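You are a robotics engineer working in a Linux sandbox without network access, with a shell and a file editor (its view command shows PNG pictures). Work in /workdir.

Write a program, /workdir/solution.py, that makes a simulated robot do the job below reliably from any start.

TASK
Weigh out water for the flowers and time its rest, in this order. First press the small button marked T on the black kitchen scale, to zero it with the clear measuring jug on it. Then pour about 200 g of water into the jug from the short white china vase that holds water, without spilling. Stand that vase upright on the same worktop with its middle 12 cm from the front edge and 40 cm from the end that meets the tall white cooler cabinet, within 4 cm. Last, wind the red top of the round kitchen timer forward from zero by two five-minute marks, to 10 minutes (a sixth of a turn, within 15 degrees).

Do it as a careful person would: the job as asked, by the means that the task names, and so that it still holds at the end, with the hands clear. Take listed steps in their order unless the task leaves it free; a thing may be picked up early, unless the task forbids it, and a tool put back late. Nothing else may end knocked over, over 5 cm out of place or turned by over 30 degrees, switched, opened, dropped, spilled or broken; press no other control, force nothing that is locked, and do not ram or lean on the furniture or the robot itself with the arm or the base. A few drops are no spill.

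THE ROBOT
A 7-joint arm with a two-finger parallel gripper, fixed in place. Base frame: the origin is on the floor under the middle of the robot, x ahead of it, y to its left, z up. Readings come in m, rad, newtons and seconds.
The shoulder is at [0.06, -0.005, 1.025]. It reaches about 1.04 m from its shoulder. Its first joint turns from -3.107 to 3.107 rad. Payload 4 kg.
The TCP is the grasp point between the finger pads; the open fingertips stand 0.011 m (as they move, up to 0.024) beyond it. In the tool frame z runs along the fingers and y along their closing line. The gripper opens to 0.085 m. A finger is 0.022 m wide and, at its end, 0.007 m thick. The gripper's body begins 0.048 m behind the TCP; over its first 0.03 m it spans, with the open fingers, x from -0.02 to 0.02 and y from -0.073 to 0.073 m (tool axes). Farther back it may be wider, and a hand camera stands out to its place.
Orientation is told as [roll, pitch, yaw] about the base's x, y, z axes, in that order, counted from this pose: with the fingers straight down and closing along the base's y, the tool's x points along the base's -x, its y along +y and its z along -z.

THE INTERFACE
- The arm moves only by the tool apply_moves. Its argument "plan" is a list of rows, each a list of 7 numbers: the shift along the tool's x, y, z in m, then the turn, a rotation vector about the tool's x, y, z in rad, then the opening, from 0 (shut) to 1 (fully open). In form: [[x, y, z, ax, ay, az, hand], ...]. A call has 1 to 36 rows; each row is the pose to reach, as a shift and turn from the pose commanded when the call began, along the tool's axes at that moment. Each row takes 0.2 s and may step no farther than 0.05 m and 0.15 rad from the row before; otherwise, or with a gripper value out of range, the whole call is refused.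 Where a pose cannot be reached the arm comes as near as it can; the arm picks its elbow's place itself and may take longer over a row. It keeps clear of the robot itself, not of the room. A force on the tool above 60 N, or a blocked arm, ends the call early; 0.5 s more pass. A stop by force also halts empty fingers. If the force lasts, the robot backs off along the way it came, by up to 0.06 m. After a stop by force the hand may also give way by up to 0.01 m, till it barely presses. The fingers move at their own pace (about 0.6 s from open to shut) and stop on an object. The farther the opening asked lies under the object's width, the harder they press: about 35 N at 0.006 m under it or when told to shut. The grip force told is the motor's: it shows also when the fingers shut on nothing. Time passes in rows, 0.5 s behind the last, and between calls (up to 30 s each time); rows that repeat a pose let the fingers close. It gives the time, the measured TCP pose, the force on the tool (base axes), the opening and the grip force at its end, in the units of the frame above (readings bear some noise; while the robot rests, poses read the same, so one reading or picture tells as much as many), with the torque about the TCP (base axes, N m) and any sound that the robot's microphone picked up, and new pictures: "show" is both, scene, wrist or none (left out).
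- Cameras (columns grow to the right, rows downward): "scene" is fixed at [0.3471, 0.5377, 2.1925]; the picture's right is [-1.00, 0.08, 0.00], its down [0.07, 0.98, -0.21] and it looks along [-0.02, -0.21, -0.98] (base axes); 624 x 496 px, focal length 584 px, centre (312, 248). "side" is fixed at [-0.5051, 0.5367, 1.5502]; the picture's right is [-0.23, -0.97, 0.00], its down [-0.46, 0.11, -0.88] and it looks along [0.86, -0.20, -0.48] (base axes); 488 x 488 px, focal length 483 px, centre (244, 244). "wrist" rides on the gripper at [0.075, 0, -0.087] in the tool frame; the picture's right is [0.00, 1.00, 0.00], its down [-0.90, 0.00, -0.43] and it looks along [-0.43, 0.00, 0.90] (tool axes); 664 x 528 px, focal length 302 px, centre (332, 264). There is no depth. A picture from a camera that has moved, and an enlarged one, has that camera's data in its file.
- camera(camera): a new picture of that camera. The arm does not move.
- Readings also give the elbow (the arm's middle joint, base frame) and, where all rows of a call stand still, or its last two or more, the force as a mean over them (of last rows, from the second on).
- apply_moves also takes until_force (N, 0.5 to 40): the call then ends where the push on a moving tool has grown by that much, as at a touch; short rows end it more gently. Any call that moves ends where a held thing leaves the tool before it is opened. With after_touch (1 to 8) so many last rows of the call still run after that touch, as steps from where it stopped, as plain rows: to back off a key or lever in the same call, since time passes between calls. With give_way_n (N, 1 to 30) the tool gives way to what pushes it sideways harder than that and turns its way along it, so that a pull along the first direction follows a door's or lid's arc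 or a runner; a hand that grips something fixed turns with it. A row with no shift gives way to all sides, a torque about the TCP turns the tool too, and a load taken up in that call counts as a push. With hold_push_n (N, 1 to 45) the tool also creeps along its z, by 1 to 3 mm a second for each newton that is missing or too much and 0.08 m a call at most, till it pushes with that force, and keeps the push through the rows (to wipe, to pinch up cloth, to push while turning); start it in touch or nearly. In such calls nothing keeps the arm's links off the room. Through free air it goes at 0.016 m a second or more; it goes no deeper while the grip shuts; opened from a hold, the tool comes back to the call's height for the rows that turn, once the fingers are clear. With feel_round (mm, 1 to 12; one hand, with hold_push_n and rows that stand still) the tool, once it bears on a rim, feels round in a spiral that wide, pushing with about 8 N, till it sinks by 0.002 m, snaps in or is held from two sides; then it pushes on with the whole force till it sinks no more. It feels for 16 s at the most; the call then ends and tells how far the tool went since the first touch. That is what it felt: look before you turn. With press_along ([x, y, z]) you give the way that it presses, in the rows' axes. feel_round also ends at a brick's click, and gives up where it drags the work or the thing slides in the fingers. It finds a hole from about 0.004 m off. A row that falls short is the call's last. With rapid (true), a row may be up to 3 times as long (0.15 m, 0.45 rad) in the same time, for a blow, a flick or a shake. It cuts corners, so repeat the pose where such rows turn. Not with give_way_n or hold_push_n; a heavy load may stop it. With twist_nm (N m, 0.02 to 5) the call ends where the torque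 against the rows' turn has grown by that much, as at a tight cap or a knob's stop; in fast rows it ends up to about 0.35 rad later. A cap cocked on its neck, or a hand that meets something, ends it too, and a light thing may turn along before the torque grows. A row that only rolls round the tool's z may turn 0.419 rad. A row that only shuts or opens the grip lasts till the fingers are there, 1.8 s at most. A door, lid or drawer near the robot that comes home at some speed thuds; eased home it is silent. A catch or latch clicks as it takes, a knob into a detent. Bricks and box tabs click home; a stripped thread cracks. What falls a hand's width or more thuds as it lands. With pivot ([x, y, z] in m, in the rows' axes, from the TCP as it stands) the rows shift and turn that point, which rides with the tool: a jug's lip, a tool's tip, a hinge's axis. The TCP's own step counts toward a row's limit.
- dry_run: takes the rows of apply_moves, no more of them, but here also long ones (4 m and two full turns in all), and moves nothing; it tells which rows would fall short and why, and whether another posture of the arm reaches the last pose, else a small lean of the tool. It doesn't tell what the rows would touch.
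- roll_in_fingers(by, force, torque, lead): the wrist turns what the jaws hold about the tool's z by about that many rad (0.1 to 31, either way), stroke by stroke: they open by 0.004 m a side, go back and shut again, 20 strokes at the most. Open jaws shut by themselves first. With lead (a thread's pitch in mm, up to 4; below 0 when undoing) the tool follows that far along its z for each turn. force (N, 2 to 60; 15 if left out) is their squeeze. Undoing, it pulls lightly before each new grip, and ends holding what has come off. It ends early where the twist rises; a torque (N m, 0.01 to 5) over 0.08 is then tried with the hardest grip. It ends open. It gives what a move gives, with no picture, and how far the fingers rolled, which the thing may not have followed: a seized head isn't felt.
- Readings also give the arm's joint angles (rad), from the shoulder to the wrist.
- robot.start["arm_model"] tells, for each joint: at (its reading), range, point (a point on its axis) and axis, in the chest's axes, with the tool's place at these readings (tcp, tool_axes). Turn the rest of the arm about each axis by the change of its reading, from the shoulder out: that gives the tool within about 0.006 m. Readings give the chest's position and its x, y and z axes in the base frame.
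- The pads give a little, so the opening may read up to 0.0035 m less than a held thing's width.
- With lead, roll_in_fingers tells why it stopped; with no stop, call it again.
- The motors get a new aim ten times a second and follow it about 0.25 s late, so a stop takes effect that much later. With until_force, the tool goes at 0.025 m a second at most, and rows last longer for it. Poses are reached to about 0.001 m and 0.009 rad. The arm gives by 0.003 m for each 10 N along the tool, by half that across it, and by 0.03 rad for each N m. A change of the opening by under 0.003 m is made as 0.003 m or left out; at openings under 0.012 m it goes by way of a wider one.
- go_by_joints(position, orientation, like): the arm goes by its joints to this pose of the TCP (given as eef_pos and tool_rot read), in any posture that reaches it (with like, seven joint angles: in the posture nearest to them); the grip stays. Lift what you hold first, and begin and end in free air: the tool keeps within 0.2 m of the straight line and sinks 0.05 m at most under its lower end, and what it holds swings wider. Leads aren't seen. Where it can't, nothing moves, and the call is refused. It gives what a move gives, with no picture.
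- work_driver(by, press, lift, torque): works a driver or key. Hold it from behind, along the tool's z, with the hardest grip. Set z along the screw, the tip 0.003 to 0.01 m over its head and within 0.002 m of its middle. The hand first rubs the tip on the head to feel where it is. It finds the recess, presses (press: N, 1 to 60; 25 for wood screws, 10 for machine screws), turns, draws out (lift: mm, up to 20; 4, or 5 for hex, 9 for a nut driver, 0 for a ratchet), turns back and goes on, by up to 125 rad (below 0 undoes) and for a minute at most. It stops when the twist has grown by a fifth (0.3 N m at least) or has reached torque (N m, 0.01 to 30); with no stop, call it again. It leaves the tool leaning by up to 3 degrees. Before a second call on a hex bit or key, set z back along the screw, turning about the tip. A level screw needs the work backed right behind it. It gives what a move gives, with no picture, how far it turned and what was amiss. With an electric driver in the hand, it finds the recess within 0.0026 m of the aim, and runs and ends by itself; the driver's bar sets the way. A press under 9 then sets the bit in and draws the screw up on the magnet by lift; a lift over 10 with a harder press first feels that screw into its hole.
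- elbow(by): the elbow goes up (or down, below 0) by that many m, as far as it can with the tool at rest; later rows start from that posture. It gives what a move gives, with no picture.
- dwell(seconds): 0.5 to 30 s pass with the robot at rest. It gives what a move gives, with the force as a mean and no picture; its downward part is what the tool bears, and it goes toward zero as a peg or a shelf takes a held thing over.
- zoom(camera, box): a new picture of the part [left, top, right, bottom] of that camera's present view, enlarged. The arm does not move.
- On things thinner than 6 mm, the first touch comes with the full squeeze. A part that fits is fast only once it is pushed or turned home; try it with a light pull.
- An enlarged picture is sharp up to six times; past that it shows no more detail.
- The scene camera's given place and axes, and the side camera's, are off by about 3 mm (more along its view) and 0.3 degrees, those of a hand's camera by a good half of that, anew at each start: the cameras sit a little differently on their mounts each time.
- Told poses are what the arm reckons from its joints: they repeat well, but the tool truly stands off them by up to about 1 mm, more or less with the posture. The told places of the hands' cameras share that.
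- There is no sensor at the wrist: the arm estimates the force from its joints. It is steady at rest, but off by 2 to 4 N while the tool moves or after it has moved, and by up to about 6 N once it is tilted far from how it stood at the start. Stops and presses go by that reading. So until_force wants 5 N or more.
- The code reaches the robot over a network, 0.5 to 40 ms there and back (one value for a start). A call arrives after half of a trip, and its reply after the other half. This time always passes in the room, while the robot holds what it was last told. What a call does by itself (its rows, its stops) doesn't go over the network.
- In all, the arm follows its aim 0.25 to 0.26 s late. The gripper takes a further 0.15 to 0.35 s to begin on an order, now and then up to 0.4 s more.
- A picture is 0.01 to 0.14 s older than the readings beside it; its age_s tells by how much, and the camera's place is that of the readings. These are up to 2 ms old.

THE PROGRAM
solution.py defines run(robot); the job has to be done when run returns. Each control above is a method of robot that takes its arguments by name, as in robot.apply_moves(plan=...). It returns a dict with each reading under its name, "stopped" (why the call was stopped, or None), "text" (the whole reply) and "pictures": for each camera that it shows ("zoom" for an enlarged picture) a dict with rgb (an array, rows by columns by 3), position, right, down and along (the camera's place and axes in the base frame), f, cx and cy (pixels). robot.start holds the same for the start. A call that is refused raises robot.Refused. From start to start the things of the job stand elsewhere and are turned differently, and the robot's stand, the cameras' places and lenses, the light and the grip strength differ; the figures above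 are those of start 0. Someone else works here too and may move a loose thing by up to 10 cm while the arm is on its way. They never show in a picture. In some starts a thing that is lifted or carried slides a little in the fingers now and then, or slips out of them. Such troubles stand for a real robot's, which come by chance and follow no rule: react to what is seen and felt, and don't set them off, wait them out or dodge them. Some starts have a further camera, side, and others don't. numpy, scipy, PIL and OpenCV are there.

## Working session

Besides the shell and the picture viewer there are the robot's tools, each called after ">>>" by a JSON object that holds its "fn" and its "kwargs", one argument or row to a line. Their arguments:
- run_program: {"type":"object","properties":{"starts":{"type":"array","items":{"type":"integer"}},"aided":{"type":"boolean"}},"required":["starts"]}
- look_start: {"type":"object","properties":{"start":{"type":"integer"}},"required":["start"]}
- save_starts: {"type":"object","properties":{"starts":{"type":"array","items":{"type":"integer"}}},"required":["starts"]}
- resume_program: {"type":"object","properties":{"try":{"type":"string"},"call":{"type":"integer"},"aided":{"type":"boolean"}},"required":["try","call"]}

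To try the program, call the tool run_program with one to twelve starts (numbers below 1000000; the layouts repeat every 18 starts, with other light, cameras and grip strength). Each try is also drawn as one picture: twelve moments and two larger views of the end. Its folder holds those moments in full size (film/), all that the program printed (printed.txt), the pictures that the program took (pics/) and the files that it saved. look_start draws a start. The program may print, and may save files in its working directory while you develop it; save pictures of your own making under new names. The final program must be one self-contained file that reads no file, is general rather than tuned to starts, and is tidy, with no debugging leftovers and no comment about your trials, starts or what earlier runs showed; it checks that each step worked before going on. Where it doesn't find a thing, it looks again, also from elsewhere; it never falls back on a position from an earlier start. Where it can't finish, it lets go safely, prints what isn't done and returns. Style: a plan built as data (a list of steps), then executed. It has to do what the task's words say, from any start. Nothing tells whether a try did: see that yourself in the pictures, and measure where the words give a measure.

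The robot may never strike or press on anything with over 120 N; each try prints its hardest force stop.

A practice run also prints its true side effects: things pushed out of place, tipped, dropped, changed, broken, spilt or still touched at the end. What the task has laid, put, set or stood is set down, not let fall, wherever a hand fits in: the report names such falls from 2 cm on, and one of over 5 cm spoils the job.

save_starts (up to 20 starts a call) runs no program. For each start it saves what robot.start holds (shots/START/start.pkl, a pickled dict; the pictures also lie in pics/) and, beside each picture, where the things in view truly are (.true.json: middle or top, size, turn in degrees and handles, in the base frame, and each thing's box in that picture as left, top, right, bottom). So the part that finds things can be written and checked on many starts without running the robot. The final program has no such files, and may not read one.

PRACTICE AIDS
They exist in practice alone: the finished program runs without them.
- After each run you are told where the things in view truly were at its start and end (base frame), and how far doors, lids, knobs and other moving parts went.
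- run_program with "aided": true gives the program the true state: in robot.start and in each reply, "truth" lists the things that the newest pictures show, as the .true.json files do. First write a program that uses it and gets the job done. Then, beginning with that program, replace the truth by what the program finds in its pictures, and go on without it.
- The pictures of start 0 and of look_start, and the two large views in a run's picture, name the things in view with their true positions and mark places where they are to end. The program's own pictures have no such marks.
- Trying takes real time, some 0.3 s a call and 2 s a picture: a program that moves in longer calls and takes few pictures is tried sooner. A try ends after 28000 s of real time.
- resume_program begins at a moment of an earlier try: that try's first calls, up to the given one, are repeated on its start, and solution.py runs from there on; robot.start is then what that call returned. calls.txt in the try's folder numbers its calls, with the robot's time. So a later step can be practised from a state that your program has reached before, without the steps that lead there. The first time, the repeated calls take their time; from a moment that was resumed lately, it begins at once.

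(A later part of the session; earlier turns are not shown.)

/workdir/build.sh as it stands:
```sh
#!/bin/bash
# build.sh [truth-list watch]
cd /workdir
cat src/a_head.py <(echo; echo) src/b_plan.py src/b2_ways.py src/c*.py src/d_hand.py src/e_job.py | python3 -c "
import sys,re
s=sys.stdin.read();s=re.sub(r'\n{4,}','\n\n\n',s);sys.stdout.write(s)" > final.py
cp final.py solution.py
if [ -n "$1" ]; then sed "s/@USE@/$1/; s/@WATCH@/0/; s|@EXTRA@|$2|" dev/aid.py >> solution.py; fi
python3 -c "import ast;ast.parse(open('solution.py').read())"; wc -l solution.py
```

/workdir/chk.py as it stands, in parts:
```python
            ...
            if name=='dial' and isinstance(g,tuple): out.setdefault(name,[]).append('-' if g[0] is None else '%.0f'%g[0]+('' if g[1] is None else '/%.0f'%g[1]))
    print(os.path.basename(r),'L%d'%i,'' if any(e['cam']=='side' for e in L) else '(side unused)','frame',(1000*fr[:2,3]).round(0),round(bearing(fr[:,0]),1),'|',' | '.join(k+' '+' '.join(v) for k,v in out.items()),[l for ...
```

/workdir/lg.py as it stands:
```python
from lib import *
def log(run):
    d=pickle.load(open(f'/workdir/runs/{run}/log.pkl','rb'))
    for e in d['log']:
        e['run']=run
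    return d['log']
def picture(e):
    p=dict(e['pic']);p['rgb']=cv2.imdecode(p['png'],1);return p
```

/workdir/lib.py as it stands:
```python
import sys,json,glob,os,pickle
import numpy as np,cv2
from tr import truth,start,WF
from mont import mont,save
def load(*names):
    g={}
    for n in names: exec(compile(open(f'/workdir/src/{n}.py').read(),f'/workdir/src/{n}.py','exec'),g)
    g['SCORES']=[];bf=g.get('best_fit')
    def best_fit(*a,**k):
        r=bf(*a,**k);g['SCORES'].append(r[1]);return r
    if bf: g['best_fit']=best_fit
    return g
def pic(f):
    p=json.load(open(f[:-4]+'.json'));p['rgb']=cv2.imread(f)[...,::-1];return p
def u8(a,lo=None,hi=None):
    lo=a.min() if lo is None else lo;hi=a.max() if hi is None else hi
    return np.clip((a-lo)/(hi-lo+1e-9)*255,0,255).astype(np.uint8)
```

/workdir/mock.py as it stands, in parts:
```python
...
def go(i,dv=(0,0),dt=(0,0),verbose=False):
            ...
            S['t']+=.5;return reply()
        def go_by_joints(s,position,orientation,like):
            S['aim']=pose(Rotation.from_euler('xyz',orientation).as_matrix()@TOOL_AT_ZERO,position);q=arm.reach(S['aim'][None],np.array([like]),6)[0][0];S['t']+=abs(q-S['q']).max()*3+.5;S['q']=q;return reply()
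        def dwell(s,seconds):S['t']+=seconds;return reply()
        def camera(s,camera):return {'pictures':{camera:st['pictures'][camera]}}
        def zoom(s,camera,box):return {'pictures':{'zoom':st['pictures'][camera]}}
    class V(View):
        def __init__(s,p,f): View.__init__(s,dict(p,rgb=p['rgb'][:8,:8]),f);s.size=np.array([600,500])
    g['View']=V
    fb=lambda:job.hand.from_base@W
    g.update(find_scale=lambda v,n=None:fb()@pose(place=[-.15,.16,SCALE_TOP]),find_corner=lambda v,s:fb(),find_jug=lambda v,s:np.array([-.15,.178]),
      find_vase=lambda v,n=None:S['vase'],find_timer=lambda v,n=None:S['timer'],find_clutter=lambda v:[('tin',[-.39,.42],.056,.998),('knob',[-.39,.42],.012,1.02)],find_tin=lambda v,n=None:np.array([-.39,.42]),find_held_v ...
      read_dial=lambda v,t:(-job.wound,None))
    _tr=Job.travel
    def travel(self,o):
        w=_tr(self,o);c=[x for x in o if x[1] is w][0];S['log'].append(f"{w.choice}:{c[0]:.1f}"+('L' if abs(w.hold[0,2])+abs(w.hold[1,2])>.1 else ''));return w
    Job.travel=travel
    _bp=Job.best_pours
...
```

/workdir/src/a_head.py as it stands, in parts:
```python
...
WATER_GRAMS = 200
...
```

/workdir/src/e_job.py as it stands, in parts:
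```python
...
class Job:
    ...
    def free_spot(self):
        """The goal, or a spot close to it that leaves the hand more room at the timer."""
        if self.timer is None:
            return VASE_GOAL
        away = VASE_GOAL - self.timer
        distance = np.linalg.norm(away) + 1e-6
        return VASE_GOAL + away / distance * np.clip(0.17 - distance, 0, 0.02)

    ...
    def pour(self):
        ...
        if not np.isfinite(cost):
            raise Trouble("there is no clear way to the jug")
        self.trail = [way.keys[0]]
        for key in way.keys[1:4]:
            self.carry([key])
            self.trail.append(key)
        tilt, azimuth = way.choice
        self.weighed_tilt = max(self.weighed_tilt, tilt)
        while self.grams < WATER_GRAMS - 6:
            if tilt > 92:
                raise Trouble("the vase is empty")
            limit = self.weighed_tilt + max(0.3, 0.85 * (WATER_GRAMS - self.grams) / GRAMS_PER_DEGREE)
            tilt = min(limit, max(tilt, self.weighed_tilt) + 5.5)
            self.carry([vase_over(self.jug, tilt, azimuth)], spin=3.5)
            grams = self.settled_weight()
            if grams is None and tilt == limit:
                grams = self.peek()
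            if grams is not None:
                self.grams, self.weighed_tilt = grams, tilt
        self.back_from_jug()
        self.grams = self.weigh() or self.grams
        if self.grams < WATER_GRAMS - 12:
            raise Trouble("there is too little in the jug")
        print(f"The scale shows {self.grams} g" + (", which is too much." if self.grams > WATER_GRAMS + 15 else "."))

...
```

>>> {"fn": "run_program", "kwargs": {
  "starts": [18,19,20,22,23,24,25,26,27,500001,47,52]
}}

```text
start 18: the program ran to its end; ended at 223 s after 112 calls; force stops 0; side effects: none; picture: runs/018_start18/film.png
truly, at the start (base frame, m): kitchen scale tare button middle [0.544, 0.098, 0.929], slid to -0.0 (shut 0.0, open 0.002); china posy vase middle [0.285, 0.438, 0.99], turned -177.0 degrees; measuring jug middle [0.568, 0.221, 1.0], turned 135.0 degrees; right sink unit worktop top [0.509, 0.464, 0.91], turned -45.0 degrees; dial middle [0.211, 0.661, 0.958], turned to 0.0 degrees (shut 0.0, open 355.0); kitchen scale middle [0.566, 0.198, 0.919], turned -45.0 degrees; flower cooler door middle [0.824, -0.261, 0.956], turned to 0.0 degrees (shut 0.0, open 112.0)
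truly, at the end (base frame, m): kitchen scale tare button middle [0.544, 0.098, 0.929], slid to -0.0 (shut 0.0, open 0.002); china posy vase middle [0.362, 0.344, 0.99], turned 165.0 degrees; measuring jug middle [0.568, 0.221, 1.0], turned 135.0 degrees; right sink unit worktop top [0.509, 0.464, 0.91], turned -45.0 degrees; dial middle [0.21, 0.662, 0.958], turned to 60.0 degrees (shut 0.0, open 355.0); kitchen timer middle [0.21, 0.662, 0.927], turned 73.0 degrees; teaspoon middle [0.304, 0.686, 0.917], turned 135.0 degrees; sponge middle [0.467, 0.721, 0.926]; lid middle [0.58, 0.552, 0.998], turned -45.0 degrees
truly, parts that move: kitchen scale tare button slides from 0 (shut) to 2 (open) mm: -0 at the start, -0 to 1.7 on the way, -0 at the end; dial turns from 0 (shut) to 355 (open) degrees: 0 at the start, 0 to 61.9 on the way, 60 at the end; flower cooler door turns from 0 (shut) to 112 (open) degrees: 0 at the start, 0 to 0 on the way, 0 at the end; kettle lid turns from 0 (shut) to 82 (open) degrees: -0 at the start, -0 to -0 on the way, -0 at the end; top sink unit drawer slides from 0 (shut) to 475 (open) mm: 0 at the start, 0 to 0 on the way, 0 at the end; kettle switch turns from 0 (shut) to 14 (open) degrees: 0 at the start, 0 to 0 on the way, 0 at the end; second sink unit drawer slides from 0 (shut) to 475 (open) mm: 0 at the start, 0 to 0 on the way, 0 at the end; tap spout turns from 0 (shut) to 60 (open) degrees: 0 at the start, 0 to 0 on the way, 0 at the end
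The scale shows 191 g.
The vase stands 0.4 cm from its place.
The timer's dial is wound by 60 degrees.
The job is done.

start 19: the program ran to its end; ended at 215 s after 116 calls; force stops 0; side effects: none; picture: runs/018_start19/film.png
truly, at the start (base frame, m): kitchen scale tare button middle [0.508, 0.063, 0.929], slid to -0.0 (shut 0.0, open 0.002); china posy vase middle [0.299, 0.459, 0.99], turned 110.0 degrees; measuring jug middle [0.533, 0.186, 1.0], turned 135.0 degrees; right sink unit worktop top [0.474, 0.428, 0.91], turned -45.0 degrees; dial middle [0.115, 0.46, 0.958], turned to 0.0 degrees (shut 0.0, open 355.0); kitchen scale middle [0.53, 0.163, 0.919], turned -45.0 degrees; flower cooler door middle [0.789, -0.297, 0.956], turned to 0.0 degrees (shut 0.0, open 112.0)
truly, at the end (base frame, m): kitchen scale tare button middle [0.508, 0.063, 0.929], slid to -0.0 (shut 0.0, open 0.002); china posy vase middle [0.324, 0.307, 0.99], turned 173.0 degrees; measuring jug middle [0.533, 0.186, 1.0], turned 135.0 degrees; right sink unit worktop top [0.474, 0.428, 0.91], turned -45.0 degrees; dial middle [0.115, 0.459, 0.958], turned to 60.9 degrees (shut 0.0, open 355.0); kitchen timer middle [0.115, 0.459, 0.927], turned 11.0 degrees
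truly, parts that move: kitchen scale tare button slides from 0 (shut) to 2 (open) mm: -0 at the start, -0 to 1.7 on the way, -0 at the end; dial turns from 0 (shut) to 355 (open) degrees: 0 at the start, 0 to 62.2 on the way, 60.9 at the end; flower cooler door turns from 0 (shut) to 112 (open) degrees: 0 at the start, 0 to 0 on the way, 0 at the end; kettle lid turns from 0 (shut) to 82 (open) degrees: -0 at the start, -0 to -0 on the way, -0 at the end; kettle switch turns from 0 (shut) to 14 (open) degrees: 0 at the start, 0 to 0 on the way, 0 at the end; top sink unit drawer slides from 0 (shut) to 475 (open) mm: 0 at the start, 0 to 0 on the way, 0 at the end; second sink unit drawer slides from 0 (shut) to 475 (open) mm: 0 at the start, 0 to 0 on the way, 0 at the end
The scale shows 191 g.
The vase stands 0.2 cm from its place.
The timer's dial is wound by 63 degrees.
The job is done.

start 20: the program ran to its end; ended at 210 s after 108 calls; force stops 0; side effects: none; picture: runs/018_start20/film.png
truly, at the start (base frame, m): kitchen scale tare button middle [0.579, 0.134, 0.929], slid to -0.0 (shut 0.0, open 0.002); china posy vase middle [0.393, 0.559, 0.99], turned 151.0 degrees; measuring jug middle [0.603, 0.256, 1.0], turned 135.0 degrees; right sink unit worktop top [0.545, 0.499, 0.91], turned -45.0 degrees; dial middle [0.218, 0.578, 0.958], turned to 0.0 degrees (shut 0.0, open 355.0); flower cooler door middle [0.86, -0.226, 0.956], turned to 0.0 degrees (shut 0.0, open 112.0); kitchen scale middle [0.601, 0.233, 0.919], turned -45.0 degrees
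truly, at the end (base frame, m): kitchen scale tare button middle [0.579, 0.134, 0.929], slid to -0.0 (shut 0.0, open 0.002); china posy vase middle [0.395, 0.38, 0.99], turned -150.0 degrees; measuring jug middle [0.603, 0.256, 1.0], turned 135.0 degrees; right sink unit worktop top [0.545, 0.499, 0.91], turned -45.0 degrees; dial middle [0.217, 0.579, 0.958], turned to 61.4 degrees (shut 0.0, open 355.0); kitchen timer middle [0.217, 0.579, 0.927], turned 154.0 degrees; teaspoon middle [0.339, 0.721, 0.917], turned 135.0 degrees
truly, parts that move: kitchen scale tare button slides from 0 (shut) to 2 (open) mm: -0 at the start, -0 to 2 on the way, -0 at the end; dial turns from 0 (shut) to 355 (open) degrees: 0 at the start, 0 to 63.1 on the way, 61.4 at the end; flower cooler door turns from 0 (shut) to 112 (open) degrees: 0 at the start, 0 to 0 on the way, 0 at the end; kettle lid turns from 0 (shut) to 82 (open) degrees: -0 at the start, -0 to -0 on the way, -0 at the end; top sink unit drawer slides from 0 (shut) to 475 (open) mm: 0 at the start, 0 to 0 on the way, 0 at the end; second sink unit drawer slides from 0 (shut) to 475 (open) mm: 0 at the start, 0 to 0 on the way, 0 at the end; kettle switch turns from 0 (shut) to 14 (open) degrees: 0 at the start, 0 to 0 on the way, 0 at the end
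The scale shows 197 g.
The vase stands 0.3 cm from its place.
The timer's dial is wound by 61 degrees.
The job is done.

start 22: the program ran to its end; ended at 195 s after 108 calls; force stops 0; side effects: none; picture: runs/018_start22/film.png
truly, at the start (base frame, m): kitchen scale tare button middle [0.544, 0.098, 0.929], slid to -0.0 (shut 0.0, open 0.002); china posy vase middle [0.287, 0.426, 0.99], turned 145.0 degrees; measuring jug middle [0.568, 0.221, 1.0], turned 135.0 degrees; right sink unit worktop top [0.509, 0.464, 0.91], turned -45.0 degrees; dial middle [0.243, 0.59, 0.958], turned to 0.0 degrees (shut 0.0, open 355.0); kitchen scale middle [0.566, 0.198, 0.919], turned -45.0 degrees; kettle lid middle [0.806, 0.399, 1.125], turned to -0.0 degrees (shut 0.0, open 82.0)
truly, at the end (base frame, m): kitchen scale tare button middle [0.544, 0.098, 0.929], slid to -0.0 (shut 0.0, open 0.002); china posy vase middle [0.357, 0.343, 0.99], turned 151.0 degrees; measuring jug middle [0.568, 0.221, 1.0], turned 135.0 degrees; right sink unit worktop top [0.509, 0.464, 0.91], turned -45.0 degrees; dial middle [0.243, 0.592, 0.958], turned to 57.6 degrees (shut 0.0, open 355.0); kitchen timer middle [0.243, 0.592, 0.927], turned 121.0 degrees; teaspoon middle [0.304, 0.686, 0.917], turned 135.0 degrees
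truly, parts that move: kitchen scale tare button slides from 0 (shut) to 2 (open) mm: -0 at the start, -0 to 1.6 on the way, -0 at the end; dial turns from 0 (shut) to 355 (open) degrees: 0 at the start, 0 to 59.2 on the way, 57.6 at the end; kettle lid turns from 0 (shut) to 82 (open) degrees: -0 at the start, -0 to -0 on the way, -0 at the end; top sink unit drawer slides from 0 (shut) to 475 (open) mm: 0 at the start, 0 to 0 on the way, 0 at the end; kettle switch turns from 0 (shut) to 14 (open) degrees: 0 at the start, 0 to 0 on the way, 0 at the end; second sink unit drawer slides from 0 (shut) to 475 (open) mm: 0 at the start, 0 to 0 on the way, 0 at the end
The scale shows 195 g.
The vase stands 0.4 cm from its place.
The timer's dial is wound by 61 degrees.
The job is done.

start 23: the program ran to its end; ended at 197 s after 103 calls; force stops 0; side effects: none; picture: runs/018_start23/film.png
truly, at the start (base frame, m): kitchen scale tare button middle [0.579, 0.063, 0.929], slid to -0.0 (shut 0.0, open 0.002); china posy vase middle [0.32, 0.383, 0.99], turned -44.0 degrees; measuring jug middle [0.603, 0.186, 1.0], turned 135.0 degrees; right sink unit worktop top [0.545, 0.428, 0.91], turned -45.0 degrees; dial middle [0.187, 0.507, 0.958], turned to 0.0 degrees (shut 0.0, open 355.0); kitchen scale middle [0.601, 0.163, 0.919], turned -45.0 degrees
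truly, at the end (base frame, m): kitchen scale tare button middle [0.579, 0.063, 0.929], slid to -0.0 (shut 0.0, open 0.002); china posy vase middle [0.397, 0.306, 0.99], turned -42.0 degrees; measuring jug middle [0.603, 0.186, 1.0], turned 135.0 degrees; right sink unit worktop top [0.545, 0.428, 0.91], turned -45.0 degrees; dial middle [0.187, 0.507, 0.958], turned to 60.6 degrees (shut 0.0, open 355.0); kitchen timer middle [0.187, 0.507, 0.927], turned 137.0 degrees
truly, parts that move: kitchen scale tare button slides from 0 (shut) to 2 (open) mm: -0 at the start, -0 to 1.6 on the way, -0 at the end; dial turns from 0 (shut) to 355 (open) degrees: 0 at the start, 0 to 61.7 on the way, 60.6 at the end; kettle lid turns from 0 (shut) to 82 (open) degrees: -0 at the start, -0 to -0 on the way, -0 at the end; top sink unit drawer slides from 0 (shut) to 475 (open) mm: 0 at the start, 0 to 0 on the way, 0 at the end; kettle switch turns from 0 (shut) to 14 (open) degrees: 0 at the start, 0 to 0 on the way, 0 at the end; second sink unit drawer slides from 0 (shut) to 475 (open) mm: 0 at the start, 0 to 0 on the way, 0 at the end
The scale shows 198 g.
The vase stands 0.3 cm from its place.
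The timer's dial is wound by 61 degrees.
The job is done.

start 24: the program ran to its end; ended at 211 s after 112 calls; force stops 0; side effects: none; picture: runs/018_start24/film.png
truly, at the start (base frame, m): kitchen scale tare button middle [0.579, 0.063, 0.929], slid to -0.0 (shut 0.0, open 0.002); china posy vase middle [0.356, 0.431, 0.99], turned -124.0 degrees; measuring jug middle [0.603, 0.186, 1.0], turned 135.0 degrees; right sink unit worktop top [0.545, 0.428, 0.91], turned -45.0 degrees; dial middle [0.274, 0.616, 0.958], turned to 0.0 degrees (shut 0.0, open 355.0); kitchen scale middle [0.601, 0.163, 0.919], turned -45.0 degrees
truly, at the end (base frame, m): kitchen scale tare button middle [0.579, 0.063, 0.929], slid to -0.0 (shut 0.0, open 0.002); china posy vase middle [0.398, 0.309, 0.99], turned -63.0 degrees; measuring jug middle [0.603, 0.186, 1.0], turned 135.0 degrees; right sink unit worktop top [0.545, 0.428, 0.91], turned -45.0 degrees; dial middle [0.275, 0.617, 0.958], turned to 59.4 degrees (shut 0.0, open 355.0); kitchen timer middle [0.275, 0.617, 0.927], turned -136.0 degrees; teaspoon middle [0.339, 0.651, 0.917], turned 135.0 degrees; sponge middle [0.502, 0.686, 0.926]; lid middle [0.615, 0.516, 0.998], turned -45.0 degrees; flower food tin middle [0.615, 0.516, 0.95], turned -45.0 degrees
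truly, parts that move: kitchen scale tare button slides from 0 (shut) to 2 (open) mm: -0 at the start, -0 to 1.7 on the way, -0 at the end; dial turns from 0 (shut) to 355 (open) degrees: 0 at the start, 0 to 60.9 on the way, 59.4 at the end; top sink unit drawer slides from 0 (shut) to 475 (open) mm: 0 at the start, 0 to 0 on the way, 0 at the end; kettle lid turns from 0 (shut) to 82 (open) degrees: -0 at the start, -0 to -0 on the way, -0 at the end; kettle switch turns from 0 (shut) to 14 (open) degrees: 0 at the start, 0 to 0 on the way, 0 at the end; tap spout turns from 0 (shut) to 60 (open) degrees: 0 at the start, 0 to 0 on the way, 0 at the end
The scale shows 202 g.
The vase stands 0.1 cm from its place.
The timer's dial is wound by 61 degrees.
The job is done.

start 25: the program ran to its end; ended at 196 s after 112 calls; force stops 0; side effects: none; picture: runs/018_start25/film.png
truly, at the start (base frame, m): kitchen scale tare button middle [0.454, -0.265, 0.929], slid to -0.0 (shut 0.0, open 0.002); china posy vase middle [0.539, 0.163, 0.99], turned 66.0 degrees; measuring jug middle [0.558, -0.195, 1.0], turned 90.0 degrees; right sink unit worktop top [0.688, 0.018, 0.91], turned -90.0 degrees; dial middle [0.588, 0.357, 0.958], turned to 0.0 degrees (shut 0.0, open 355.0); kitchen scale middle [0.54, -0.21, 0.919], turned -90.0 degrees; lid middle [0.8, 0.03, 0.998], turned -90.0 degrees; flower food tin middle [0.8, 0.03, 0.95], turned -90.0 degrees; top sink unit drawer middle [0.625, -0.039, 0.787], slid to 0.0 (shut 0.0, open 0.475); kitchen timer middle [0.588, 0.357, 0.927], turned 108.0 degrees; kettle switch middle [0.856, -0.128, 0.948], turned to 0.0 degrees (shut 0.0, open 14.0); kettle middle [0.828, -0.223, 1.024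], turned 150.0 degrees; teaspoon middle [0.7, 0.32, 0.917], turned 90.0 degrees
truly, at the end (base frame, m): kitchen scale tare button middle [0.454, -0.265, 0.929], slid to -0.0 (shut 0.0, open 0.002); china posy vase middle [0.5, 0.043, 0.99], turned 95.0 degrees; measuring jug middle [0.558, -0.195, 1.0], turned 90.0 degrees; right sink unit worktop top [0.688, 0.018, 0.91], turned -90.0 degrees; dial middle [0.589, 0.359, 0.958], turned to 59.4 degrees (shut 0.0, open 355.0); kitchen timer middle [0.589, 0.359, 0.927], turned 107.0 degrees; teaspoon middle [0.7, 0.32, 0.917], turned 90.0 degrees
truly, parts that move: kitchen scale tare button slides from 0 (shut) to 2 (open) mm: -0 at the start, -0 to 1.7 on the way, -0 at the end; dial turns from 0 (shut) to 355 (open) degrees: 0 at the start, 0 to 61.1 on the way, 59.4 at the end; top sink unit drawer slides from 0 (shut) to 475 (open) mm: 0 at the start, 0 to 0 on the way, 0 at the end; kettle switch turns from 0 (shut) to 14 (open) degrees: 0 at the start, 0 to 0 on the way, 0 at the end; second sink unit drawer slides from 0 (shut) to 475 (open) mm: 0 at the start, 0 to 0 on the way, 0 at the end; tap spout turns from 0 (shut) to 60 (open) degrees: 0 at the start, 0 to 0 on the way, 0 at the end; tap lever turns from 0 (shut) to 40 (open) degrees: -0 at the start, -0 to -0 on the way, -0 at the end
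The scale shows 199 g.
The vase stands 0.1 cm from its place.
The timer's dial is wound by 61 degrees.
The job is done.

start 26: the program ran to its end; ended at 217 s after 105 calls; force stops 0; side effects: none; picture: runs/018_start26/film.png
truly, at the start (base frame, m): kitchen scale tare button middle [0.544, 0.169, 0.929], slid to -0.0 (shut 0.0, open 0.002); china posy vase middle [0.318, 0.539, 0.99], turned 132.0 degrees; measuring jug middle [0.568, 0.292, 1.0], turned 135.0 degrees; right sink unit worktop top [0.509, 0.534, 0.91], turned -45.0 degrees; dial middle [0.472, 0.517, 0.958], turned to 0.0 degrees (shut 0.0, open 355.0); flower cooler door middle [0.824, -0.191, 0.956], turned to 0.0 degrees (shut 0.0, open 112.0)
truly, at the end (base frame, m): kitchen scale tare button middle [0.544, 0.169, 0.929], slid to -0.0 (shut 0.0, open 0.002); china posy vase middle [0.348, 0.402, 0.99], turned -167.0 degrees; measuring jug middle [0.568, 0.292, 1.0], turned 135.0 degrees; right sink unit worktop top [0.509, 0.534, 0.91], turned -45.0 degrees; dial middle [0.475, 0.518, 0.958], turned to 60.5 degrees (shut 0.0, open 355.0); kitchen scale middle [0.566, 0.269, 0.919], turned -45.0 degrees; kitchen timer middle [0.475, 0.518, 0.927], turned 65.0 degrees; lid middle [0.58, 0.622, 0.998], turned -45.0 degrees; flower food tin middle [0.58, 0.622, 0.95], turned -45.0 degrees
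truly, parts that move: kitchen scale tare button slides from 0 (shut) to 2 (open) mm: -0 at the start, -0 to 1.8 on the way, -0 at the end; dial turns from 0 (shut) to 355 (open) degrees: 0 at the start, 0 to 61.6 on the way, 60.5 at the end; flower cooler door turns from 0 (shut) to 112 (open) degrees: 0 at the start, 0 to 0 on the way, 0 at the end; kettle lid turns from 0 (shut) to 82 (open) degrees: -0 at the start, -0 to -0 on the way, -0 at the end; top sink unit drawer slides from 0 (shut) to 475 (open) mm: 0 at the start, 0 to 0 on the way, 0 at the end; second sink unit drawer slides from 0 (shut) to 475 (open) mm: 0 at the start, 0 to 0 on the way, 0 at the end; kettle switch turns from 0 (shut) to 14 (open) degrees: 0 at the start, 0 to 0 on the way, 0 at the end; vase cupboard light button slides from 0 (shut) to 2 (open) mm: -0 at the start, -0 to -0 on the way, -0 at the end
The scale shows 191 g.
The vase stands 1.4 cm from its place.
The timer's dial is wound by 62 degrees.
The job is done.

start 27: the program ran to its end; ended at 210 s after 111 calls; force stops 0; side effects: none; picture: runs/018_start27/film.png
truly, at the start (base frame, m): kitchen scale tare button middle [0.579, 0.063, 0.929], slid to -0.0 (shut 0.0, open 0.002); china posy vase middle [0.416, 0.513, 0.99], turned -83.0 degrees; measuring jug middle [0.603, 0.186, 1.0], turned 135.0 degrees; right sink unit worktop top [0.545, 0.428, 0.91], turned -45.0 degrees; dial middle [0.503, 0.379, 0.958], turned to 0.0 degrees (shut 0.0, open 355.0); kitchen scale middle [0.601, 0.163, 0.919], turned -45.0 degrees; kitchen timer middle [0.503, 0.379, 0.927], turned -91.0 degrees
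truly, at the end (base frame, m): kitchen scale tare button middle [0.579, 0.063, 0.929], slid to -0.0 (shut 0.0, open 0.002); china posy vase middle [0.375, 0.297, 0.99], turned 24.0 degrees; measuring jug middle [0.603, 0.186, 1.0], turned 135.0 degrees; right sink unit worktop top [0.545, 0.428, 0.91], turned -45.0 degrees; dial middle [0.503, 0.379, 0.958], turned to 61.0 degrees (shut 0.0, open 355.0); kitchen scale middle [0.601, 0.163, 0.919], turned -45.0 degrees; kitchen timer middle [0.503, 0.379, 0.927], turned -91.0 degrees; top sink unit drawer middle [0.54, 0.344, 0.787], slid to 0.0 (shut 0.0, open 0.475); lid middle [0.615, 0.516, 0.998], turned -45.0 degrees; flower food tin middle [0.615, 0.516, 0.95], turned -45.0 degrees
truly, parts that move: kitchen scale tare button slides from 0 (shut) to 2 (open) mm: -0 at the start, -0 to 1.6 on the way, -0 at the end; dial turns from 0 (shut) to 355 (open) degrees: 0 at the start, 0 to 62 on the way, 61 at the end; kettle lid turns from 0 (shut) to 82 (open) degrees: -0 at the start, -0 to -0 on the way, -0 at the end; top sink unit drawer slides from 0 (shut) to 475 (open) mm: 0 at the start, 0 to 0 on the way, 0 at the end; second sink unit drawer slides from 0 (shut) to 475 (open) mm: 0 at the start, 0 to 0 on the way, 0 at the end; kettle switch turns from 0 (shut) to 14 (open) degrees: 0 at the start, 0 to 0 on the way, 0 at the end
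The scale shows 194 g.
The vase stands 2.5 cm from its place.
The timer's dial is wound by 60 degrees.
The job is done.

start 500001: the program ran to its end; ended at 202 s after 111 calls; force stops 0; side effects: none; picture: runs/018_start500001/film.png
truly, at the start (base frame, m): kitchen scale tare button middle [0.544, 0.098, 0.929], slid to -0.0 (shut 0.0, open 0.002); china posy vase middle [0.301, 0.486, 0.99], turned 169.0 degrees; measuring jug middle [0.568, 0.221, 1.0], turned 135.0 degrees; right sink unit worktop top [0.509, 0.464, 0.91], turned -45.0 degrees; dial middle [0.349, 0.796, 0.958], turned to 0.0 degrees (shut 0.0, open 355.0); kitchen scale middle [0.566, 0.198, 0.919], turned -45.0 degrees; kettle lid middle [0.806, 0.399, 1.125], turned to -0.0 degrees (shut 0.0, open 82.0); kettle middle [0.779, 0.392, 1.024], turned -165.0 degrees; top sink unit drawer middle [0.504, 0.379, 0.787], slid to 0.0 (shut 0.0, open 0.475)
truly, at the end (base frame, m): kitchen scale tare button middle [0.544, 0.098, 0.929], slid to -0.0 (shut 0.0, open 0.002); china posy vase middle [0.354, 0.342, 0.99], turned -155.0 degrees; measuring jug middle [0.568, 0.221, 1.0], turned 135.0 degrees; right sink unit worktop top [0.509, 0.464, 0.91], turned -45.0 degrees; dial middle [0.349, 0.799, 0.958], turned to 58.9 degrees (shut 0.0, open 355.0); teaspoon middle [0.304, 0.686, 0.917], turned 135.0 degrees; kitchen timer middle [0.349, 0.799, 0.927], turned -6.0 degrees; vase cupboard light button middle [0.278, 0.759, 1.406], slid to -0.0 (shut 0.0, open 0.002); sponge middle [0.467, 0.721, 0.926]; tap spout middle [0.149, 1.054, 1.182], turned to 0.0 degrees (shut 0.0, open 60.0); tap lever middle [0.246, 1.067, 0.982], turned to -0.0 degrees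 (shut 0.0, open 40.0)
truly, parts that move: kitchen scale tare button slides from 0 (shut) to 2 (open) mm: -0 at the start, -0 to 1.6 on the way, -0 at the end; dial turns from 0 (shut) to 355 (open) degrees: 0 at the start, 0 to 60.4 on the way, 58.9 at the end; kettle lid turns from 0 (shut) to 82 (open) degrees: -0 at the start, -0 to -0 on the way, -0 at the end; top sink unit drawer slides from 0 (shut) to 475 (open) mm: 0 at the start, 0 to 0 on the way, 0 at the end; kettle switch turns from 0 (shut) to 14 (open) degrees: 0 at the start, 0 to 0 on the way, 0 at the end; second sink unit drawer slides from 0 (shut) to 475 (open) mm: 0 at the start, 0 to 0 on the way, 0 at the end; vase cupboard light button slides from 0 (shut) to 2 (open) mm: -0 at the start, -0 to -0 on the way, -0 at the end; tap lever turns from 0 (shut) to 40 (open) degrees: -0 at the start, -0 to -0 on the way, -0 at the end
The scale shows 201 g.
The vase stands 0.5 cm from its place.
The timer's dial is wound by 59 degrees.
The job is done.

start 47: the program ran to its end; ended at 193 s after 101 calls; force stops 0; side effects: none; picture: runs/018_start47/film.png
truly, at the start (base frame, m): kitchen scale tare button middle [0.544, 0.098, 0.929], slid to -0.0 (shut 0.0, open 0.002); china posy vase middle [0.3, 0.453, 0.99], turned 45.0 degrees; measuring jug middle [0.568, 0.221, 1.0], turned 135.0 degrees; right sink unit worktop top [0.509, 0.464, 0.91], turned -45.0 degrees; dial middle [0.193, 0.542, 0.958], turned to 0.0 degrees (shut 0.0, open 355.0); kitchen scale middle [0.566, 0.198, 0.919], turned -45.0 degrees; kettle lid middle [0.806, 0.399, 1.125], turned to -0.0 degrees (shut 0.0, open 82.0)
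truly, at the end (base frame, m): kitchen scale tare button middle [0.544, 0.098, 0.929], slid to -0.0 (shut 0.0, open 0.002); china posy vase middle [0.356, 0.348, 0.99], turned 74.0 degrees; measuring jug middle [0.568, 0.221, 1.0], turned 135.0 degrees; right sink unit worktop top [0.509, 0.464, 0.91], turned -45.0 degrees; dial middle [0.192, 0.54, 0.958], turned to 61.5 degrees (shut 0.0, open 355.0); kitchen timer middle [0.192, 0.54, 0.927], turned -111.0 degrees; teaspoon middle [0.304, 0.686, 0.917], turned 135.0 degrees
truly, parts that move: kitchen scale tare button slides from 0 (shut) to 2 (open) mm: -0 at the start, -0 to 1.7 on the way, -0 at the end; dial turns from 0 (shut) to 355 (open) degrees: 0 at the start, 0 to 63.1 on the way, 61.5 at the end; kettle lid turns from 0 (shut) to 82 (open) degrees: -0 at the start, -0 to -0 on the way, -0 at the end; top sink unit drawer slides from 0 (shut) to 475 (open) mm: 0 at the start, 0 to 0 on the way, 0 at the end; kettle switch turns from 0 (shut) to 14 (open) degrees: 0 at the start, 0 to 0 on the way, 0 at the end; second sink unit drawer slides from 0 (shut) to 475 (open) mm: 0 at the start, 0 to 0 on the way, 0 at the end
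The scale shows 199 g.
The vase stands 0.3 cm from its place.
The timer's dial is wound by 60 degrees.
The job is done.

start 52: the program ran to its end; ended at 174 s after 104 calls; force stops 0; side effects: none; picture: runs/018_start52/film.png
truly, at the start (base frame, m): kitchen scale tare button middle [0.404, -0.315, 0.929], slid to -0.0 (shut 0.0, open 0.002); china posy vase middle [0.461, 0.103, 0.99], turned -175.0 degrees; measuring jug middle [0.508, -0.245, 1.0], turned 90.0 degrees; right sink unit worktop top [0.638, -0.032, 0.91], turned -90.0 degrees; dial middle [0.656, 0.138, 0.958], turned to 0.0 degrees (shut 0.0, open 355.0); kitchen scale middle [0.49, -0.26, 0.919], turned -90.0 degrees; kitchen timer middle [0.656, 0.138, 0.927], turned 128.0 degrees; top sink unit drawer middle [0.575, -0.089, 0.787], slid to 0.0 (shut 0.0, open 0.475); lid middle [0.75, -0.02, 0.998], turned -90.0 degrees; flower food tin middle [0.75, -0.02, 0.95], turned -90.0 degrees
truly, at the end (base frame, m): kitchen scale tare button middle [0.404, -0.315, 0.929], slid to -0.0 (shut 0.0, open 0.002); china posy vase middle [0.445, -0.011, 0.99], turned -175.0 degrees; measuring jug middle [0.508, -0.245, 1.0], turned 90.0 degrees; right sink unit worktop top [0.638, -0.032, 0.91], turned -90.0 degrees; dial middle [0.657, 0.139, 0.958], turned to 60.2 degrees (shut 0.0, open 355.0); kitchen timer middle [0.657, 0.139, 0.927], turned 127.0 degrees; teaspoon middle [0.65, 0.27, 0.917], turned 90.0 degrees; lid middle [0.75, -0.02, 0.998], turned -90.0 degrees; flower food tin middle [0.75, -0.02, 0.95], turned -90.0 degrees; sponge middle [0.79, 0.18, 0.926]; top sink unit drawer middle [0.575, -0.089, 0.787], slid to 0.0 (shut 0.0, open 0.475)
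truly, parts that move: kitchen scale tare button slides from 0 (shut) to 2 (open) mm: -0 at the start, -0 to 1.7 on the way, -0 at the end; dial turns from 0 (shut) to 355 (open) degrees: 0 at the start, 0 to 61.7 on the way, 60.2 at the end; top sink unit drawer slides from 0 (shut) to 475 (open) mm: 0 at the start, 0 to 0 on the way, 0 at the end; kettle lid turns from 0 (shut) to 82 (open) degrees: -0 at the start, -0 to -0 on the way, -0 at the end; kettle switch turns from 0 (shut) to 14 (open) degrees: 0 at the start, 0 to 0 on the way, 0 at the end; second sink unit drawer slides from 0 (shut) to 475 (open) mm: 0 at the start, 0 to 0 on the way, 0 at the end
The scale shows 200 g.
The vase stands 0.1 cm from its place.
The timer's dial is wound by 61 degrees.
The job is done.
```

```bash
cd /workdir && python3 chk.py '018_*' | sed -E 's/\(side unused\)//' 
```

```text
018_start18 L0  frame [ 3. -3.] -0.3 | jug 4 4 | display 0 - si0 0 0 2 63 151 161 167 169 181 187 192 196 - si191 | timer 3 3 3 4 4 2 2 2 3 | tin 8 7 | vase 4 4 4 1 | held 34 34 33 33 33 33 32 32 32 32 32 34 31 34 33 33 | dial -331 -391 
018_start19 L1  frame [ 2. -7.] -0.4 | jug 1 - | display 0 - si0 0 0 - si0 - si0 - si61 - si152 - si160 - si162 - si190 - si194 - si196 - si191 | timer 3 4 4 2 2 1 2 3 3 | tin 7 7 | vase 2 1 2 4 | held 29 31 30 35 30 30 29 30 31 28 31 27 31 30 31 24 | dial -393 -96 
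018_start20 L2  frame [3. 2.] 0.8 | jug 1 2 | display - si0 0 0 0 0 57 144 192 199 196 197 | timer 1 1 1 2 2 3 4 3 3 3 4 | tin 7 7 | vase 0 2 1 3 | held 25 32 32 31 32 32 31 31 32 31 24 25 32 31 25 25 | dial - -252 -313 
018_start22 L4  frame [-0. -5.] -0.1 | jug 3 3 | display 0 0 0 0 - si0 - si55 - si145 - si192 - si197 - si195 - si195 | timer 2 1 1 1 1 1 1 1 1 | tin 5 6 | vase 2 4 3 8 | held 34 34 34 35 35 34 34 34 34 34 34 34 35 35 33 34 | dial -281 -342 
018_start23 L5  frame [ 3. -4.] -0.2 | jug 2 2 | display - si0 0 0 0 0 63 149 193 201 198 | timer 2 2 2 2 2 1 1 2 2 | tin 10 9 | vase 1 2 2 7 | held 31 32 32 31 30 31 31 31 30 30 29 30 31 29 32 32 | dial -268 -329 
018_start24 L6  frame [ 2. -3.] -0.4 | jug 2 4 | display 0 0 0 0 - si0 - si55 149 192 196 193 199 201 - si- wr202 | timer 3 3 3 3 3 2 2 2 2 | tin 6 7 | vase 1 1 1 4 | held 27 26 29 27 33 33 27 26 26 27 26 28 26 33 26 33 34 | dial -180 -241 
018_start25 L7  frame [-4. -1.] -0.1 | jug 1 4 | display 0 - si0 - si0 0 0 62 148 193 199 204 - si199 | timer 4 3 3 3 4 5 5 3 3 2 3 3 3 | tin 4 3 | vase 2 1 1 3 | held 27 27 28 27 24 26 26 27 27 27 27 27 26 27 28 27 | dial - - -252 -313 
018_start26 L8  frame [4. 0.] 1.1 | jug 2 2 | display 0 0 0 0 0 55 149 186 191 195 197 191 | timer 4 5 5 3 3 2 3 4 4 | tin 8 8 | vase 2 3 2 22 | held 27 27 29 29 30 30 30 31 31 31 31 29 27 31 27 28 | dial -340 -402 
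018_start27 L9  frame [-1. -4.] -0.3 | jug 1 1 | display 0 - si0 - si0 0 0 54 144 191 196 199 194 - si- wr194 | timer 3 2 2 5 2 2 2 1 1 | tin 5 6 | vase 2 1 1 27 | held 23 25 25 24 24 25 24 23 24 23 28 29 21 25 22 27 24 | dial -135 -196/-136 
018_start47 L11  frame [-4. -3.] -0.2 | jug 3 2 | display - si0 0 0 0 0 54 144 198 203 199 | timer 4 4 4 5 5 4 4 7 8 | tin 3 3 | vase 6 3 1 7 | held 30 31 30 28 29 33 31 28 28 28 33 32 32 31 31 32 | dial -155/-156 -217/-157 
018_start500001 L15  frame [-0. -4.] 0.3 | jug 4 - | display 0 - si- wr0 - si0 - si0 0 0 61 141 196 203 - si- wr201 | timer 4 3 3 4 4 5 3 5 5 | tin 9 9 | vase 3 2 4 11 | held 32 33 32 32 32 32 32 32 32 32 34 32 32 32 32 32 | dial -50/-50 -110/-51 
018_start52 L16  frame [-0. -5.] -0.2 | jug 3 - | display 0 - si0 - si0 - si0 0 0 57 142 195 203 - si200 | timer 2 2 2 1 1 3 2 3 3 | tin 9 9 | vase 2 2 1 4 | held 26 26 27 27 28 30 27 27 27 26 27 27 27 27 27 27 | dial -232 -293 
```

```bash
cd /workdir && python3 - <<'EOF'
def sub(f,a,b):
    s=open(f).read();assert s.count(a)==1,(a,s.count(a));open(f,'w').write(s.replace(a,b))
f='src/e_job.py'
sub(f,"while self.grams < WATER_GRAMS - 6:","while self.grams < WATER_GRAMS - 2:")
sub(f,"if self.grams < WATER_GRAMS - 12:","if self.grams < WATER_GRAMS - 10:")
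sub(f,"np.clip(0.17 - distance, 0, 0.02)","np.clip(0.16 - distance, 0, 0.014)")
s=open('mock.py').read()
s=s.replace("    g['View']=V\n","    V.holds=lambda s,p:True\n    g['View']=V\n");open('mock.py','w').write(s)
EOF
./build.sh; OMP_NUM_THREADS=1 timeout 570 python3 mock.py "[(8,),(9,),(10,),(8,(0,0),(0,-.03)),(9,(0,0),(0.03,-.01)),(10,(0,0),(0.01,-.08)),(13,(0,0),(-0.04,-.08)),(16,(0,0),(0.06,-.08)),(4,(-.02,-.02),(0.09,0.02)),(8,(0,0),(-.04,-.04))]" | sed -E 's/np\.(float|int)64//g; s/\.0000[0-9]+//g' | cut -c1-260
```

```text
1391 solution.py
8 [0 0] [0 0] 158s cpu 12 0.8 (0, 90, 40):1.6 0.7 1.3 -60:4.9 pour(40, 0)e0:4.1 1.4 0.5 (108, 0, (62), 0, 25):1.9 0.7 [] 
9 [0 0] [0 0] 164s cpu 17 0.8 (0, 90, 40):1.6 0.7 1.0 -90:5.5L pour(40, 0)e0:1.4 1.0 0.6 (120, 0, (62), 0, 25):1.7 0.5 [] 
10 [0 0] [0 0] 161s cpu 9 1.2 (270, 90, 40):1.7 0.8 1.3 0:2.7 pour(40, 0)e0:2.2 1.4 0.5 (84, 30, 62, 0, 0):2.4 0.6 [] 
9 [0 0] [ 0.03 -0.01] 164s cpu 20 0.8 (0, 90, 40):1.6 0.7 1.0 -90:5.2L pour(40, 0)e0:1.4 1.0 0.6 (108, 0, (62), 0, 25):1.5 0.4 [] 
8 [0 0] [ 0.   -0.03] 184s cpu 44 0.8 (0, 90, 40):1.6 0.7 1.3 -60:5.0 pour(40, 0)e0:4.1 1.4 0.5 (132, 0, (23), 0, 25):3.0 0.7 (132, 0, (41), 0, 25):2.3 0.7 [] 
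10 [0 0] [ 0.01 -0.08] 159s cpu 20 1.2 (270, 90, 40):1.7 0.8 1.3 0:2.7 pour(40, 0)e0:2.2 1.4 0.5 (108, 0, (62), 0, 25):2.2 0.4 [] 
16 [0 0] [ 0.06 -0.08] 141s cpu 11 0.8 (180, 90, 40):1.7 0.9 0.9 -30:3.9 pour(40, 0)e0:3.4 0.9 0.4 (60, 15, 62, 0, 0):1.3 0.5 [] 
4 [-0.02 -0.02] [0.09 0.02] 154s cpu 11 0.7 (0, 90, 40):1.6 0.7 1.0 30:3.5 pour(40, 0)e0:2.9 1.1 0.6 (84, 15, 62, 0, 0):0.8 0.7 [] 
13 [0 0] [-0.04 -0.08] 192s cpu 58 0.8 (0, 90, 40):1.7 0.7 1.1 -30:4.4 pour(40, 0)e0:3.5 1.1 0.6 (192, 15, (23), 0, 25):3.0 0.4 (192, 15, (23.0), 0, 25):2.4 0.4 (192, 15, (20), 0, 25):1.7 0.4 [] 
8 [0 0] [-0.04 -0.04] 220s cpu 51 0.8 (0, 90, 40):1.6 0.7 1.3 -60:5.3 pour(40, 0)e0:4.1 1.4 0.5 (60, 0, (23), 0, 25):3.7 0.7 (60, 0, (23.0), 0, 25):3.0 0.7 (156, 0, (20), 0, 25):2.4 0.7 [] 
```

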